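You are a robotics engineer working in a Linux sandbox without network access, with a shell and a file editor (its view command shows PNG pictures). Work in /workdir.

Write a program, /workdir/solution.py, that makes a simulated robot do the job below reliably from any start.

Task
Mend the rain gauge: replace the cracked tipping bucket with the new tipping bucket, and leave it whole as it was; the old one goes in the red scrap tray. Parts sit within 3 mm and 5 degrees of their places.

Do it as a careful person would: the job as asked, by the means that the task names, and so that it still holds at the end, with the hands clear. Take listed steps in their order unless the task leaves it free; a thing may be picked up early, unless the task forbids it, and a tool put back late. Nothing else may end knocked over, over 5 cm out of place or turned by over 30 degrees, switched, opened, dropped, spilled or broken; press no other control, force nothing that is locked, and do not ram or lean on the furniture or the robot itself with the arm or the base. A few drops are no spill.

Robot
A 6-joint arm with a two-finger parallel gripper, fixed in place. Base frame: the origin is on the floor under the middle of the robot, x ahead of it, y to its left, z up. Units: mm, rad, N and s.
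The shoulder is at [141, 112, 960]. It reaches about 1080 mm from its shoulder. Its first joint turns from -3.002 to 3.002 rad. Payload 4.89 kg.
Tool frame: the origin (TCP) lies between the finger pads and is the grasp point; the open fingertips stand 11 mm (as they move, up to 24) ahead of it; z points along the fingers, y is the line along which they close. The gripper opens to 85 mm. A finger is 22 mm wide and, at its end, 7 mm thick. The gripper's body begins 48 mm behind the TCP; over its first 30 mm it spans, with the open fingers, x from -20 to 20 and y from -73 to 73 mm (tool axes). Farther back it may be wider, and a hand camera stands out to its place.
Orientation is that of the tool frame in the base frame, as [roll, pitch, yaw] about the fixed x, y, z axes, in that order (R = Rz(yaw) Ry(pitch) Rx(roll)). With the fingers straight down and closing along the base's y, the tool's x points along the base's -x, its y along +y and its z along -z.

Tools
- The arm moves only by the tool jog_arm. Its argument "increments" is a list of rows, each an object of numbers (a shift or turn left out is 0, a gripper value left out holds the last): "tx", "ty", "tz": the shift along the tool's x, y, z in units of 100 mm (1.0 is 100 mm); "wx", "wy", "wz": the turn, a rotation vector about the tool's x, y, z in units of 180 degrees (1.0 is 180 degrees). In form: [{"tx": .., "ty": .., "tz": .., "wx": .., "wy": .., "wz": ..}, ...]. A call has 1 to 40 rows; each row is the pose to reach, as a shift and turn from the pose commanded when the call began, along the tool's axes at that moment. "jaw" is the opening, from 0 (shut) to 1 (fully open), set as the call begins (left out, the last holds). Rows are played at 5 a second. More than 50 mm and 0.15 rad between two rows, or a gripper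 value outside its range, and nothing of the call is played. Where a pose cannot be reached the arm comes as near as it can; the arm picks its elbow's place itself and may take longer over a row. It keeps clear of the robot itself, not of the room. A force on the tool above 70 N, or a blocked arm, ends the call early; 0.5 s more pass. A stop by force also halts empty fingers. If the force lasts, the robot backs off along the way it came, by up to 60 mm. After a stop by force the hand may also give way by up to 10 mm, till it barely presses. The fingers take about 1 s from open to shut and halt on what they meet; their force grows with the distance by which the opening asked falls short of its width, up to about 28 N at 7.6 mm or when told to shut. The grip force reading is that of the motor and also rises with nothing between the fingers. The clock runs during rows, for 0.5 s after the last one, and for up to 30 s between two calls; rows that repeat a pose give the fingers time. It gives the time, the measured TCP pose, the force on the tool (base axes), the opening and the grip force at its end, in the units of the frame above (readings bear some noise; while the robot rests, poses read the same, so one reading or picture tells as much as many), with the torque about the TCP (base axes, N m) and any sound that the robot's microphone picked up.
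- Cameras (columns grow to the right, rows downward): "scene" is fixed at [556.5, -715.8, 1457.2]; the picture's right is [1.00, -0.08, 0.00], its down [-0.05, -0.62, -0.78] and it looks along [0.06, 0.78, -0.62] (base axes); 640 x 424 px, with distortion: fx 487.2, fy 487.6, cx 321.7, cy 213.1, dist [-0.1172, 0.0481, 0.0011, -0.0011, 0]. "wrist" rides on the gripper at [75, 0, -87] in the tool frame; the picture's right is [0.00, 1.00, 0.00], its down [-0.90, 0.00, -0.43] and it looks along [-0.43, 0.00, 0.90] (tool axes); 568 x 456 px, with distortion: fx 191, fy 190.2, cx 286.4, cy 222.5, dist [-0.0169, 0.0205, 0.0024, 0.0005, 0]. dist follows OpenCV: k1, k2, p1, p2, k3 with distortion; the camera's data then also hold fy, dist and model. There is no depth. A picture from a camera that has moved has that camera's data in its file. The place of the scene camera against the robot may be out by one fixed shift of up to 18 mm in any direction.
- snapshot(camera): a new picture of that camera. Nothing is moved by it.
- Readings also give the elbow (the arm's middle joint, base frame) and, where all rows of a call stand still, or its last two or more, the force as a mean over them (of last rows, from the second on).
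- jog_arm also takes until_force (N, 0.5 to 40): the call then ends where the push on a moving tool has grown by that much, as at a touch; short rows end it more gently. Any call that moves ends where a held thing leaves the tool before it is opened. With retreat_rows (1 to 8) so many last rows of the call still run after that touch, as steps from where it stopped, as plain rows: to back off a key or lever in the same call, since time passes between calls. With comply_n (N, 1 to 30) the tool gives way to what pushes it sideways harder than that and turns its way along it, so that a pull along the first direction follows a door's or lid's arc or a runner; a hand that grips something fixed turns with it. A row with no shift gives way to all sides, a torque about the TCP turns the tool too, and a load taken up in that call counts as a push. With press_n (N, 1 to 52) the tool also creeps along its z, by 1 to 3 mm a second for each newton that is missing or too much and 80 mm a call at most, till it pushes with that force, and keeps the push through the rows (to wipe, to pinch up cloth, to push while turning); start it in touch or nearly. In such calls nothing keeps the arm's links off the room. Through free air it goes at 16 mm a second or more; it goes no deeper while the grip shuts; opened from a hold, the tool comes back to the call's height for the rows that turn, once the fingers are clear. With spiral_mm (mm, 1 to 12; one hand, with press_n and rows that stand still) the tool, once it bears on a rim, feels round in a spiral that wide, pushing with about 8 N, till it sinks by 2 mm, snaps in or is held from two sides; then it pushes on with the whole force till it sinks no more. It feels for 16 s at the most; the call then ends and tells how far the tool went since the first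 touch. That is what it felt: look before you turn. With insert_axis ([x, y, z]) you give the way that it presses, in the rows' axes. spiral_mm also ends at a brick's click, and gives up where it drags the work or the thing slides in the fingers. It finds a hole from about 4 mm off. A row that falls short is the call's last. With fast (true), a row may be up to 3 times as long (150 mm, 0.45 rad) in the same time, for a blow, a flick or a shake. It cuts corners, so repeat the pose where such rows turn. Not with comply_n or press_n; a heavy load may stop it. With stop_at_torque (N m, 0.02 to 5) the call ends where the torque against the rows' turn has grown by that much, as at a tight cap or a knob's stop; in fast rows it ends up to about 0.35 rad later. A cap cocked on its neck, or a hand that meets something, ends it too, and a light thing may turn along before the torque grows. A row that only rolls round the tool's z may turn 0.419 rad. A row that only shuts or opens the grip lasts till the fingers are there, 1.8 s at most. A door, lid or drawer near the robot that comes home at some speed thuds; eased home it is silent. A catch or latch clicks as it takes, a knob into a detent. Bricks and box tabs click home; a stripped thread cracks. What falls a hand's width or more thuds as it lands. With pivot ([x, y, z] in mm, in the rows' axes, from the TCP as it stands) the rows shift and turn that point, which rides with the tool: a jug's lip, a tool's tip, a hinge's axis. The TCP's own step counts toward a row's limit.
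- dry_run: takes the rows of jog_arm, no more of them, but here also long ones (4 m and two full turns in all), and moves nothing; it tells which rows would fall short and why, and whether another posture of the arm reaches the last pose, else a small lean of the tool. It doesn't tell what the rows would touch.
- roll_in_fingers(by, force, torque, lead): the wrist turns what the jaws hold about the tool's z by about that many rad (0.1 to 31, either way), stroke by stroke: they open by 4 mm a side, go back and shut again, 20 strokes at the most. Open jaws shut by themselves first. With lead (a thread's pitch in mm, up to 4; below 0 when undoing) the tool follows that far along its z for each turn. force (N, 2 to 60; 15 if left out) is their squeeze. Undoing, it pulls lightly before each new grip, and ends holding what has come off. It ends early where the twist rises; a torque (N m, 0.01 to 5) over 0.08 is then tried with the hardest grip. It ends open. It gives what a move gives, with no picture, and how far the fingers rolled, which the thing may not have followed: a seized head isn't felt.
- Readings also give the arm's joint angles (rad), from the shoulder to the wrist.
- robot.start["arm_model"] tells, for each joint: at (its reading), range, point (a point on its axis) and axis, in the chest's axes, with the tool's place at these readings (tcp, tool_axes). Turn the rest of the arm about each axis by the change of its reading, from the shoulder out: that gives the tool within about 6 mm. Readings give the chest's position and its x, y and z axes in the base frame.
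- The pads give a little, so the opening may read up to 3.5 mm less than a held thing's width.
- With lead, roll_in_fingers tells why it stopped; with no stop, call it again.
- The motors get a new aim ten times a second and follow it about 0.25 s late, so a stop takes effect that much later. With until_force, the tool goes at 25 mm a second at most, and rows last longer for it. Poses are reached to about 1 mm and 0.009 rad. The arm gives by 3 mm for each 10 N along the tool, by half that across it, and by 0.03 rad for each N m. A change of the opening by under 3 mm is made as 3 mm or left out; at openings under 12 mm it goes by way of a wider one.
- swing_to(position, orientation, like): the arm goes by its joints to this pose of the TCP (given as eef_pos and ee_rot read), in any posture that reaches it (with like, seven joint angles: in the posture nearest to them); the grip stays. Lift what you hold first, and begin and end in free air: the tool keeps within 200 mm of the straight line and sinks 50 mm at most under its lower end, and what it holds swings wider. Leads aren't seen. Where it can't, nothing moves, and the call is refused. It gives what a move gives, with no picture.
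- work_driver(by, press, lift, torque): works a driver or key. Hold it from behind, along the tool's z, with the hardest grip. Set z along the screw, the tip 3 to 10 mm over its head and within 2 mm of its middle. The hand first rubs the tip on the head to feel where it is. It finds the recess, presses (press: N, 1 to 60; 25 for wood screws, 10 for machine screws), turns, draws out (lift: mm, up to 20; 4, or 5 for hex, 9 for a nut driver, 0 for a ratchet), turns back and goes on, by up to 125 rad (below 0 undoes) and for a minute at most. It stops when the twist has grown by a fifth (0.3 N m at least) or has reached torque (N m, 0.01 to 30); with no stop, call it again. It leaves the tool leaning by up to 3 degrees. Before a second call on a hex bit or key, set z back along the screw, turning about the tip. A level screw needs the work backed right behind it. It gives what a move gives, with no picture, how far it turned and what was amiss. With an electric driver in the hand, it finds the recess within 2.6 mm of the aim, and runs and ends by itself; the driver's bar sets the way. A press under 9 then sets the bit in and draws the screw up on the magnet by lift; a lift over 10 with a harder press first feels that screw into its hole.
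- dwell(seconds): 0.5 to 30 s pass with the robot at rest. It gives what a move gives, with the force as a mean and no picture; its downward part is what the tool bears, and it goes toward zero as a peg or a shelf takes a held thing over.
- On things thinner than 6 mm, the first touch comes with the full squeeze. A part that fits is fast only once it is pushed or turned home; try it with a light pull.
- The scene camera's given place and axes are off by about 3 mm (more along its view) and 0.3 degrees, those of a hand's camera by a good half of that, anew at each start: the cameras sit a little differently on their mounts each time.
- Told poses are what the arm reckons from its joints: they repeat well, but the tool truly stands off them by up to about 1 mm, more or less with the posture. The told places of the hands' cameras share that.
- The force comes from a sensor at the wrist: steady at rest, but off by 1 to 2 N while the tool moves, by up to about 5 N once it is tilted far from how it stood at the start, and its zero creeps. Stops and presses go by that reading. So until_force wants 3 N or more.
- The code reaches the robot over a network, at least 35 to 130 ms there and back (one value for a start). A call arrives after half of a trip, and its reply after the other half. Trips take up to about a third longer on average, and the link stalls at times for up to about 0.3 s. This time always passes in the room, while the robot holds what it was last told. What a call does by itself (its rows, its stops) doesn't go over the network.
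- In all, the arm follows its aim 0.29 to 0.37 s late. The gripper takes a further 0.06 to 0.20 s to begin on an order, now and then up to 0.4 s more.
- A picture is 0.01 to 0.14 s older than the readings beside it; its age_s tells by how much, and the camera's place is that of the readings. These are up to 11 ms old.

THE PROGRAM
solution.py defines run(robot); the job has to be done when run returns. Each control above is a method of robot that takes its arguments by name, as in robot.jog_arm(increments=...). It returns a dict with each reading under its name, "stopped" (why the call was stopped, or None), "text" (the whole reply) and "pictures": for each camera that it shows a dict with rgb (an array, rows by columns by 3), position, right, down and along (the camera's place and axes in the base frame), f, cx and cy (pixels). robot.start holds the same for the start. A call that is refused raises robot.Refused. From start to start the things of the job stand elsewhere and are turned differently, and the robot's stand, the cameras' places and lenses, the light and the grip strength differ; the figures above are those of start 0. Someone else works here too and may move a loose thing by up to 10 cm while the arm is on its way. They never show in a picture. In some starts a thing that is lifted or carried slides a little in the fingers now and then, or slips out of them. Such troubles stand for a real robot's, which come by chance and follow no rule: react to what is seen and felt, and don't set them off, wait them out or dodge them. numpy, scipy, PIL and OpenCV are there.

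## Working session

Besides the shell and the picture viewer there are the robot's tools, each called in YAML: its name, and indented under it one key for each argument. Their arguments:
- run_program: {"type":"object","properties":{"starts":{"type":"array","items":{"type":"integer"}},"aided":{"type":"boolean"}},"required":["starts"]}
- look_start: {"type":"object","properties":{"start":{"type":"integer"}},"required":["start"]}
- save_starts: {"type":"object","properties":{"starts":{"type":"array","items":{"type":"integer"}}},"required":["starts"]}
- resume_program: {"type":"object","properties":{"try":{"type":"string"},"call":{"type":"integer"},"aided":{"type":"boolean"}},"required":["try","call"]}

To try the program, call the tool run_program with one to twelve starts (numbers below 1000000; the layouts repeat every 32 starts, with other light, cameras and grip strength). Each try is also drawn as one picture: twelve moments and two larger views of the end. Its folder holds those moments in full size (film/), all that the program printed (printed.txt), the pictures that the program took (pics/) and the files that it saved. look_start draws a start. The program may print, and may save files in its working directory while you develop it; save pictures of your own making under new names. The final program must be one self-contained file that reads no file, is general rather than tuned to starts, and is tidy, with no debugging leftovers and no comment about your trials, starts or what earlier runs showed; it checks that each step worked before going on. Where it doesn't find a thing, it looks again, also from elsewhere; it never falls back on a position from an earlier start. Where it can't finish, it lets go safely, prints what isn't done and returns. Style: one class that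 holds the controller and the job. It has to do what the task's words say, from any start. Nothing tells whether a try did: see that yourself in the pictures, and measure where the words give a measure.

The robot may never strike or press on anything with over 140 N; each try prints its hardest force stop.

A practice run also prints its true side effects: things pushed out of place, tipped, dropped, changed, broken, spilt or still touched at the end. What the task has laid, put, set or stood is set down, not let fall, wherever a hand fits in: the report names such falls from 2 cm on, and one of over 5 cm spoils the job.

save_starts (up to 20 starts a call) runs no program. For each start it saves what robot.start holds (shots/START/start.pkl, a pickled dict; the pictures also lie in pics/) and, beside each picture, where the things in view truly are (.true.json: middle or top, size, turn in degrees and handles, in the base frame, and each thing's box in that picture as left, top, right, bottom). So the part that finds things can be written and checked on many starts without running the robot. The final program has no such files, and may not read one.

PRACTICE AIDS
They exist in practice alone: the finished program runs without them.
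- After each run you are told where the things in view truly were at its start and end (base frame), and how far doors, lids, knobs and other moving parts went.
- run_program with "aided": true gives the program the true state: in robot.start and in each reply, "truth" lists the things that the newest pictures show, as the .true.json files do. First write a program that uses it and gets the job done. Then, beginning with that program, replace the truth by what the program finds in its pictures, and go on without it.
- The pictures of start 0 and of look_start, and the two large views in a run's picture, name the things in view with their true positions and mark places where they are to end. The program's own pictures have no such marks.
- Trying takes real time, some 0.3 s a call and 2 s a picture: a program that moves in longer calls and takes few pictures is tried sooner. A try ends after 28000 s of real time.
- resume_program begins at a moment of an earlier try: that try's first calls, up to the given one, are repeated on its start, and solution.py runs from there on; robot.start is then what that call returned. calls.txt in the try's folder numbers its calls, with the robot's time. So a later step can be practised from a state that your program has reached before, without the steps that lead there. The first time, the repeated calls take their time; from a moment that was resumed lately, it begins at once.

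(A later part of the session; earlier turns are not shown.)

```bash
cd /workdir && ls && ls dev runs | head -120 && wc dev/*.py
```

```text
__pycache__
dev
pics
runs
shots
solution.py
start0
dev:
aided_body.py
build.sh
coarse.py
data.py
drop.py
e1.py
e2.py
e3.py
e4.py
e5.py
fit.py
job.py
job_v1.py
lib.py
mont.py
off.py
old_solution.py
pf.sh
probe.py
sum.py
tr.py
vision.py
vision_v1.py

runs:
003_start0
004_start0
005_start0
006_start0
007_start28
008_start28
009_start1
009_start12
009_start17
009_start18
009_start2
009_start29
009_start3
009_start4
009_start5
009_start6
010_start2
011_start2
012_start2
013_start2
014_start2
015_start0
015_start18
015_start28
015_start3
016_start0
017_start32
017_start33
017_start34
017_start35
017_start36
017_start37
017_start38
017_start39
017_start40
017_start41
017_start42
017_start43
018_start0
019_start44
019_start45
019_start46
019_start47
019_start48
019_start49
019_start50
019_start51
019_start52
019_start53
019_start54
019_start55
   142    453   8302 dev/aided_body.py
    67    166   4347 dev/coarse.py
    32    120   1889 dev/data.py
    30     84   1502 dev/drop.py
    28     55    968 dev/e1.py
    39     79   1566 dev/e2.py
    36     67   1499 dev/e3.py
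    39     76   1488 dev/e4.py
    16     35   1136 dev/e5.py
   114    389   7189 dev/fit.py
   594   3573  30912 dev/job.py
   471   2722  23804 dev/job_v1.py
    45    147   2422 dev/lib.py
    18     66    896 dev/mont.py
    59    211   3311 dev/off.py
   211    608  12903 dev/old_solution.py
    59    240   3496 dev/probe.py
    19     70   1113 dev/sum.py
    11     59    590 dev/tr.py
   435   2893  21527 dev/vision.py
   364   2435  17785 dev/vision_v1.py
  2829  14548 148645 total
```

```bash
cd /workdir && cat dev/vision.py
```

```text
"""Mend the rain gauge.

The funnel cover and the pivot clip are pulled off and stood on the board, the cracked bucket is
set down in the scrap tray, the new bucket is laid in the notches, and clip and cover are pressed
home again. Things are found by fitting the outlines of their shapes to the wrist camera's
pictures. Poses are 4x4 matrices in the base frame; lengths are in mm and angles in rad.
"""
from itertools import product
from types import SimpleNamespace

import cv2
import numpy as np
from numpy.linalg import inv, norm
from scipy.ndimage import gaussian_filter1d, map_coordinates
from scipy.spatial.transform import Rotation


# ---------------------------------------------------------------- poses and solids

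def frame(shift=(0, 0, 0), turn=(0, 0, 0)):
    pose = np.eye(4)
    pose[:3, :3] = cv2.Rodrigues(np.array(turn, float))[0]
    pose[:3, 3] = shift
    return pose


HALF_TURN = frame(turn=(0, 0, np.pi))


def level(xy, z, yaw):
    return frame((xy[0], xy[1], z), (0, 0, yaw))


def raised(pose, by):
    return frame((0, 0, by)) @ pose


def apply(pose, points):
    return np.asarray(points) @ pose[:3, :3].T + pose[:3, 3]


def turn_of(pose):
    return Rotation.from_matrix(pose[:3, :3]).as_rotvec()


def yaw_of(pose):
    return np.arctan2(pose[1, 0], pose[0, 0])


def wrap(angle):
    return (angle + np.pi) % (2 * np.pi) - np.pi


def apart(a, b):
    """Distance and angle between two poses."""
    return norm(a[:3, 3] - b[:3, 3]), norm(turn_of(inv(a) @ b))


def twin_near(pose, other):
    """A pose or its half-turned twin, whichever is turned more like the other pose."""
    return min(pose, pose @ HALF_TURN, key=lambda twin: apart(twin, other)[1])


def alike(pose, other, distance, angle):
    """Whether two poses agree, give or take a half turn."""
    return np.less(apart(twin_near(pose, other), other), (distance, angle)).all()


def box(xs, ys, zs):
    return np.array(list(product(xs, ys, zs)), float)


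def prism(profile, ys):
    return np.array([(x, y, z) for x, z in profile for y in ys], float)


def hand_solids(width):
    """The gripper in the tool frame, as far as the wrist camera sees it."""
    half = width / 2
    tip = np.sqrt(57.2 ** 2 - (half - 5) ** 2) - 32.2
    solids = [box((-40, 24), (-75, 75), (-46, -70))]
    for side in (-1, 1):
        links = [box((-11.5, 11.5), (half, half + 7.5), (tip, tip - 38)),
                 box((-8, 8), (half + 6, half + 16), (tip - 12, tip - 38)),
                 box((-14, 14), (half + 6, half + 34), (tip - 30, tip - 58)),
                 np.r_[box((-20, 20), (half + 1, half + 15), (tip - 37, tip - 48)),
                       box((-20, 20), (6, 20), (-58, -66))]]
        solids += [link * (1, side, 1) for link in links]
    return solids


# ---------------------------------------------------------------- the bench and the kit

BOARD_Z = 738.0
BOARD_SIZE = np.array([820.0, 360.0])

# Shapes are unions of convex solids, with the origin under the middle of the thing. The cover is
# known by its dark mouth and the base by its drain slits.
MOUTH = [box((-59.8, 59.8), (-24.8, 24.8), (80,))]
SLITS = [box((x - 1, x + 1), (-13, 13), (22,)) for x in (-51, -47, -43, -39, 39, 43, 47, 51)]
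LEG = [(-7.2, 0), (7.2, 0), (8, 3), (8, 41.6), (-8, 41.6), (-8, 3)]
BRIDGE = ([box((-8, 8), (-23, 23), (35.2, 41.6))]
          + [prism(LEG, (19.8 * side, 23 * side)) for side in (-1, 1)]
          + [box((-8, 8), (13.8 * side, 22 * side), (16.5, 19.5)) for side in (-1, 1)])
WALL = [(-36, 0), (36, 0), (36, 3.5), (3, 23), (-3, 23), (-36, 3.5)]
BUCKET = ([box((-36, 36), (-12, 12), (0, 1)), box((-0.75, 0.75), (-12, 12), (0, 23))]
          + [prism(WALL, (10.5 * side, 12 * side)) for side in (-1, 1)])
PAN = [box((-65, 65), (-45, 45), (0, 30))]

# Weights of red, green and blue that make a thing stand out from what is behind it.
DARK, RED, BLUE, YELLOW = (-0.33, -0.33, -0.33), (1, -1, 0), (-1.8, 0, 1.5), (0, 1.5, -1.5)

BASE, COVER, CLIP = 'gauge base', 'funnel cover', 'pivot clip'
OLD, NEW, TRAY = 'cracked bucket', 'new bucket', 'scrap tray'

# proof: the share of the outline that a picture must confirm; home: height of a part's foot over
# the board when it sits in the gauge; hover: how far over that it is still free of its guides;
# grip: height of the TCP over the foot; hub: height of the point at which a slanting grip aims.
THINGS = {
    BASE: SimpleNamespace(shape=SLITS, colour=DARK, proof=0.55, size=(170, 90, 38)),
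    TRAY: SimpleNamespace(shape=PAN, colour=RED, size=(130, 90, 30)),
    COVER: SimpleNamespace(shape=MOUTH, colour=DARK, proof=0.55, size=(124, 54, 80),
                           home=16.4, hover=12, grip=58, hub=48),
    CLIP: SimpleNamespace(shape=BRIDGE, colour=BLUE, proof=0.6, size=(16, 46, 42),
                          home=22, hover=20, grip=32, hub=20),
    OLD: SimpleNamespace(shape=BUCKET, colour=YELLOW, proof=0.6, size=(72, 24, 23),
                         home=30, hover=14, grip=35.5, hub=8),
    NEW: SimpleNamespace(shape=BUCKET, colour=DARK, proof=0.45, size=(72, 24, 23),
                         home=30, hover=14, grip=35.5, hub=8),
}


def bulk(name):
    """The corners of a convex solid that holds a thing."""
    x, y, z = THINGS[name].size
    if name in (COVER, BASE):
        return box((-x / 2, x / 2), (-y / 2, y / 2), (0, z))
    return np.concatenate(THINGS[name].shape)


# ---------------------------------------------------------------- pictures

def make_view(picture, mount=np.eye(4)):
    """A picture with its camera; mount corrects the camera's told pose."""
    told = frame(picture['position'])
    told[:3, :3] = np.array([picture['right'], picture['down'], picture['along']]).T
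    rgb = picture['rgb'].astype(np.float32)
    return SimpleNamespace(
        rgb=rgb, told=told, camera=told @ mount, hidden=np.zeros(rgb.shape[:2], bool),
        focus=np.array([picture['f'], picture.get('fy', picture['f'])]),
        centre=np.array([picture['cx'], picture['cy']]) - 0.5, dist=picture.get('dist', [0] * 5))


def project(view, points, camera=None):
    camera = view.camera if camera is None else camera
    local = (points - camera[:3, 3]) @ camera[:3, :3]
    x, y = (np.clip(local[..., k] / np.maximum(local[..., 2], 1), -2.5, 2.5) for k in (0, 1))
    k1, k2, p1, p2, k3 = view.dist
    r = x * x + y * y
    gain = 1 + r * (k1 + r * (k2 + r * k3))
    bent = np.stack([x * gain + 2 * p1 * x * y + p2 * (r + 2 * x * x),
                     y * gain + 2 * p2 * x * y + p1 * (r + 2 * y * y)], -1)
    return bent * view.focus + view.centre


def ground(view, pixels, z):
    """Where the rays through these pixels meet the level plane at height z."""
    flat = (np.asarray(pixels) - view.centre) / view.focus
    rays = np.concatenate([flat, np.ones_like(flat[..., :1])], -1) @ view.camera[:3, :3].T
    return view.camera[:3, 3] + rays * (z - view.camera[2, 3]) / np.minimum(rays[..., 2:], -1e-3)


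def paint(view, solids, pose, grow=0):
    """The pixels that these solids cover."""
    mask = np.zeros(view.hidden.shape, np.uint8)
    for solid in solids:
        hull = cv2.convexHull(np.float32(project(view, apply(pose, solid))))
        cv2.fillConvexPoly(mask, np.int32(np.round(hull * 8)), 1, shift=3)
    return cv2.dilate(mask, np.ones((2 * grow + 1,) * 2, np.uint8)) > 0


def grid(half, step, yaw=0.0):
    """The points of a square raster, in axes that are turned by yaw."""
    ticks = np.arange(-(half // step), half // step + 1) * step
    return np.stack(np.meshgrid(ticks, ticks), -1) @ frame(turn=(0, 0, yaw))[:2, :2]


def from_above(view, xy, z):
    """The logarithm of the colours seen at these points of a level plane, and which are seen."""
    u, v = np.float32(np.moveaxis(project(view, np.dstack([xy, np.full(xy.shape[:2], z)])), -1, 0))
    seen = cv2.remap(np.float32(~view.hidden), u, v, cv2.INTER_LINEAR) > 0.99
    return np.log(cv2.remap(view.rgb, u, v, cv2.INTER_LINEAR) + 10), seen


def scan(view, name, z, around, half, yaws):
    """Search a level plane for the dark openings of the cover or the base: pose and score."""
    shape, step, band = THINGS[name].shape, *((2.0, 3.0) if name == COVER else (1.0, 2.0))
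    xy = grid(half + 70, step) + around
    colours, seen = from_above(view, xy, z + shape[0][0, 2])
    light = np.where(seen, colours.mean(2), np.median(colours)).astype(np.float32)
    best = (None, -np.inf)
    for yaw in yaws:
        local = grid(70, step, yaw)
        depth = np.max([np.min(np.ptp(hole[:, :2], axis=0) / 2 - abs(local - hole[:, :2].mean(0)), -1)
                        for hole in shape], 0)
        inner = np.clip(depth / step + 0.5, 0, 1)
        outer = np.clip((depth + band) / step + 0.5, 0, 1) - inner
        x, y = local[..., 0], local[..., 1]
        ends = abs(x) - abs(y) > 35 if name == COVER else np.ones_like(x, bool)
        sectors = [m for m in (ends & (x > 0), ends & (x < 0), ~ends & (y > 0), ~ends & (y < 0)) if m.any()]
        lip = inner * (depth < 2.5 * band)
        contrasts = [cv2.filter2D(light, -1, outer * m / (outer * m).sum() - lip * m / (lip * m).sum() / 2
                                  - inner / inner.sum() / 2) for m in sectors]
        score = (np.min(contrasts, 0) + np.mean(contrasts, 0)) / 2 * seen
        peak = np.unravel_index(score.argmax(), score.shape)
        if score[peak] > best[1]:
            best = (level(xy[peak], z, yaw), score[peak])
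    return best


def find_board(views, gauge):
    """The pose of the grey board under the gauge, from its contrast with the wooden bench."""
    step = 4.0
    xy = grid(800, step)
    ring = abs(norm(xy, axis=2) - 145) < 45
    inside = outside = np.zeros(ring.shape, np.float32)
    for view in views:
        colours, seen = from_above(view, xy + gauge, BOARD_Z)
        light, warmth = colours.mean(2), colours[..., 0] - colours[..., 2]
        counts, lights, warmths = np.histogram2d(light[seen & ring], warmth[seen & ring], (40, 60),
                                                 ((3.5, 5.6), (-0.6, 0.9)))
        i, j = np.unravel_index(cv2.GaussianBlur(counts, (0, 0), 1.5).argmax(), counts.shape)
        light, warmth = light - lights[i:i + 2].mean(), warmth - warmths[j:j + 2].mean()
        grey = np.float32(seen & (abs(light) < 0.3) & (abs(warmth) < 0.12))
        wood = np.float32(seen & (warmth > 0.25) & (light > -0.3))
        inside = inside + grey - 2 * wood - np.float32(seen & (light < -0.6)) / 2
        outside = outside + wood - grey
    middle = len(xy) // 2
    holds_gauge = (abs(xy) < BOARD_SIZE / 2 - 30).all(2)
    best = (None, -np.inf)
    for degrees in range(180):
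        spin = cv2.getRotationMatrix2D((middle, middle), degrees, 1)
        score = 0
        for evidence, margin in ((inside - outside, 0), (outside, 40)):
            window = tuple(int(side / step) | 1 for side in BOARD_SIZE + margin)
            score = score + cv2.boxFilter(cv2.warpAffine(evidence, spin, ring.shape), -1, window,
                                          normalize=False, borderType=cv2.BORDER_CONSTANT)
        peak = np.unravel_index(np.where(holds_gauge, score, -np.inf).argmax(), score.shape)
        if score[peak] > best[1]:
            best = (level(gauge, BOARD_Z, np.radians(degrees)) @ frame((*xy[peak], 0)), score[peak])
    return best[0]


def outline(view, solids, pose):
    """Visible points on a shape's outline (in its own frame) and their normals in the picture."""
    hulls, points, normals, owners = [], [np.zeros((0, 3))], [np.zeros((0, 2))], []
    for owner, solid in enumerate(solids):
        pixels = project(view, apply(pose, solid))
        starts = cv2.convexHull(np.float32(pixels), returnPoints=False)[:, 0]
        ends = np.roll(starts, -1)
        sides = pixels[ends] - pixels[starts]
        lengths = np.maximum(norm(sides, axis=1), 1e-6)
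        outward = sides[:, ::-1] * (1, -1) / lengths[:, None]
        outward *= np.sign(((pixels[starts] - pixels.mean(0)) * outward).sum())
        hulls.append((outward, (outward * pixels[starts]).sum(1)))
        for start, end, length, normal in zip(starts, ends, lengths, outward):
            if length > 1:
                count = int(np.clip((length - 1) / 2, 1, 200))
                along = 0.5 + (np.arange(count)[:, None] - (count - 1) / 2) * (length - 1) / count / length
                points.append(solid[start] + along * (solid[end] - solid[start]))
                normals.append(np.tile(normal, (len(along), 1)))
                owners += [owner] * len(along)
    points, normals = np.concatenate(points), np.concatenate(normals)
    pixels = project(view, apply(pose, points))
    keep = ((pixels > 4) & (pixels < np.array(view.hidden.shape[::-1]) - 5)).all(1)
    keep[keep] = ~view.hidden[tuple(np.int32(pixels[keep, ::-1] + 0.5).T)]
    for (owner, (outward, limits)), step in product(enumerate(hulls), (0.5, 1.5)):
        keep &= (np.array(owners) == owner) | (((pixels + step * normals) @ outward.T - limits).max(1) > 0)
    return points[keep], normals[keep]


def find_edges(image, pixels, normals, reach):
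    """Along each normal, how far off the image falls most steeply, and how steeply."""
    offsets = np.arange(-reach - 2, reach + 2.01, 0.25)
    profiles = 0
    for aside in (-0.8, 0, 0.8):
        line = (pixels + aside * normals[:, ::-1] * (-1, 1))[:, None] + offsets[:, None] * normals[:, None]
        profiles = profiles + map_coordinates(image, [line[..., 1], line[..., 0]], order=1, mode='nearest') / 3
    falls = -4 * gaussian_filter1d(profiles, 2.6, axis=1, order=1, mode='nearest')
    peaks = (falls >= np.roll(falls, 1, 1)) & (falls >= np.roll(falls, -1, 1)) & (abs(offsets) <= reach)
    merit = peaks * falls * np.exp(-0.5 * (offsets / (1.5 * reach)) ** 2)
    rows, best = np.arange(len(pixels)), np.clip(merit.argmax(1), 1, len(offsets) - 2)
    before, at, after = (falls[rows, best + k] for k in (-1, 0, 1))
    fraction = np.clip((before - after) / 2 / np.minimum(before - 2 * at + after, -1e-6), -0.5, 0.5)
    return offsets[best] + fraction / 4, np.where(merit[rows, best] > 0, at, 0)


def fit_shape(views, solids, colour, pose, spread, mount_spread=(0,) * 6, reaches=(6, 4, 3, 2, 1.5, 1.5)):
    """Move a shape until its outline lies on the edges in all views.

    spread and mount_spread are the expected errors (three shifts, three turns) of the pose and
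    of the camera's mount; the last unknown is how much blur swells the outline. The result holds
    the pose, the mount's correction, and the least share of the outline that a view confirms.
    """
    scale = np.maximum(np.r_[spread, mount_spread, 0.5], 1e-6)
    images = [view.rgb @ np.float32(colour) for view in views]
    state = np.zeros(13)

    def unpack(state):
        change = state * scale
        return pose @ frame(change[:3], change[3:6]), frame(change[6:9], change[9:12]), change[12]

    def misses(state):
        placed, mount, swell = unpack(state)
        return [(project(view, apply(placed, points), view.camera @ mount) * normals).sum(1) + swell - edges
                for view, points, normals, edges, _ in marks]

    for reach in reaches:
        placed, mount, swell = unpack(state)
        marks = []
        for view, image in zip(views, images):
            points, normals = outline(view, solids, placed)
            pixels = project(view, apply(placed, points), view.camera @ mount) + swell * normals
            offsets, falls = find_edges(image, pixels, normals, reach)
            marks.append((view, points, normals, (pixels * normals).sum(1) + offsets, np.clip(falls / 4 - 1, 0, 1)))
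        trust = np.concatenate([mark[4] for mark in marks])
        miss = np.concatenate(misses(state))
        slopes = np.stack([(np.concatenate(misses(state + nudge)) - miss) * 1e4 for nudge in np.eye(13) / 1e4], 1)
        miss -= slopes @ state
        for _ in range(6):
            weights = trust / 2 / (1 + (3 * (miss + slopes @ state) / reach) ** 2) ** 2
            state = -np.linalg.solve(slopes.T @ (slopes * weights[:, None]) + np.eye(13), slopes.T @ (weights * miss))
    support = min(((abs(miss) < 0.8) & (mark[4] > 0.5)).sum() / max(len(miss), 25)
                  for miss, mark in zip(misses(state), marks))
    placed, mount, _ = unpack(state)
    return SimpleNamespace(pose=placed, mount=mount, support=support)


def find_patches(view, name, board):
    """Masks of a thing's colour on the board, whose grey serves as the white balance."""
    colour = THINGS[name].colour
    pixels = np.stack(np.meshgrid(*map(np.arange, view.hidden.shape[::-1])), -1)
    at_foot, at_top = ((abs(apply(inv(board), ground(view, pixels, z))[..., :2]) - BOARD_SIZE / 2).max(2)
                       for z in (BOARD_Z, BOARD_Z + 90))
    bare, beyond = (at_foot < -20) & ~view.hidden, at_top if name == COVER else at_foot
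    if not bare.any():
        return []
    rgb = cv2.GaussianBlur(view.rgb, (0, 0), 0.7) * 128 / np.median(view.rgb[bare], axis=0)
    if colour == DARK:
        masks = [(rgb.max(2) < limit) & (beyond < 0) for limit in (60, 90)]
    else:
        tinted = rgb @ colour / (rgb.mean(2) + 15) > {RED: 0.5, BLUE: 0.2, YELLOW: 0.3}[colour]
        masks = [tinted & (beyond < (-5 if colour == YELLOW else 40))]
    patches = []
    for mask in masks:
        mask = cv2.morphologyEx(np.uint8(mask & ~view.hidden), cv2.MORPH_CLOSE, np.ones((3, 3), np.uint8))
        for contour in cv2.findContours(mask, cv2.RETR_EXTERNAL, cv2.CHAIN_APPROX_NONE)[0]:
            in_picture = contour.min() > 0 and (contour < np.array(mask.shape[::-1]) - 1).all()
            if in_picture and cv2.contourArea(contour) > 60:
                patches.append(cv2.drawContours(np.zeros_like(mask), [contour], 0, 1, -1) > 0)
    return patches


def centroid(mask):
    moments = cv2.moments(mask.view(np.uint8))
    return np.array([moments['m10'], moments['m01']]) / max(moments['m00'], 1)


def triangulate(views, pixels):
    """The point nearest to the rays through one pixel of each view."""
    rays = [ground(view, pixel, BOARD_Z) - view.camera[:3, 3] for view, pixel in zip(views, pixels)]
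    across = [np.eye(3) - np.outer(ray, ray) / (ray @ ray) for ray in rays]
    return np.linalg.solve(sum(across), sum(a @ view.camera[:3, 3] for a, view in zip(across, views)))


def crop(view, patch):
    """The part of a view and of a patch's mask that surrounds the patch."""
    left, top, width, height = cv2.boundingRect(patch.view(np.uint8))
    corner = np.maximum((left - 30, top - 30), 0)
    window = np.s_[corner[1]:top + height + 30, corner[0]:left + width + 30]
    part = SimpleNamespace(**vars(view))
    part.rgb, part.hidden, part.centre = view.rgb[window], view.hidden[window], view.centre - corner
    return part, patch[window].copy()


def match_patches(views, patches, solids, turns, z=None):
    """Lay a shape on one patch in each view, in each of these turns: a list of (overlap, pose).

    A single view needs the height z at which the shape stands.
    """
    def middle(masks):
        pixels = [centroid(mask) for mask in masks]
        return triangulate(views, pixels) if z is None else ground(views[0], pixels[0], z + centre[2])

    views, patches = zip(*map(crop, views, patches))
    centre = np.concatenate(solids).mean(0)
    target = middle(patches)
    matches = []
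    for turn in turns:
        pose = frame(target, turn) @ frame(-centre)
        shown = [paint(view, solids, pose) & ~view.hidden for view in views]
        if all(0.3 < mask.sum() / patch.sum() < 4 for mask, patch in zip(shown, patches)):
            pose = frame(target - middle(shown)) @ pose
            overlaps = []
            for view, patch in zip(views, patches):
                whole = paint(view, solids, pose)
                overlaps.append((whole & patch).sum() / max((whole & ~view.hidden | patch).sum(), 0.7 * whole.sum()))
            matches.append((np.mean(overlaps), pose))
    return sorted(matches, key=lambda match: -match[0])


def fit_freely(views, name, board, point):
    """The pose of a part that lies anyhow near this point, from several views, or None."""
    thing, pairs = THINGS[name], []
    for view in views:
        expected = paint(view, thing.shape, frame(point - np.concatenate(thing.shape).mean(0)))
        patches = [patch for patch in find_patches(view, name, board) if 0.3 < patch.sum() / expected.sum() < 3
                   and norm(centroid(patch) - centroid(expected)) < 50]
        if patches:
            pairs.append((view, max(patches, key=lambda patch: (patch & expected).sum() / (patch | expected).sum())))
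    if len(pairs) < 2:
        return None
    views, patches = zip(*pairs)
    tilts = range(0, 61 if name == COVER else 181, 15)
    angles = [turn for turn in product(range(0, 360, 15), tilts, range(0, 180, 30)) if turn[1] % 180 or not turn[2]]
    guesses = []
    for overlap, pose in match_patches(views, patches, thing.shape,
                                       Rotation.from_euler('ZYZ', angles, degrees=True).as_rotvec()):
        if overlap > 0.4 and len(guesses) < 12 and not any(alike(pose, other, 99, 0.4) for other in guesses):
            guesses.append(pose)
    centre = np.concatenate(thing.shape).mean(0)
    fits = [fit_shape(views, [solid - centre for solid in thing.shape], thing.colour, guess @ frame(centre),
                      (4, 4, 4, 0.2, 0.2, 0.2), reaches=(8, 6, 4, 3, 2, 1.5, 1.5)) for guess in guesses]
    best = max(fits, key=lambda fit: fit.support, default=None)
    return best.pose @ frame(-centre) if best and best.support > thing.proof - 0.1 else None
```

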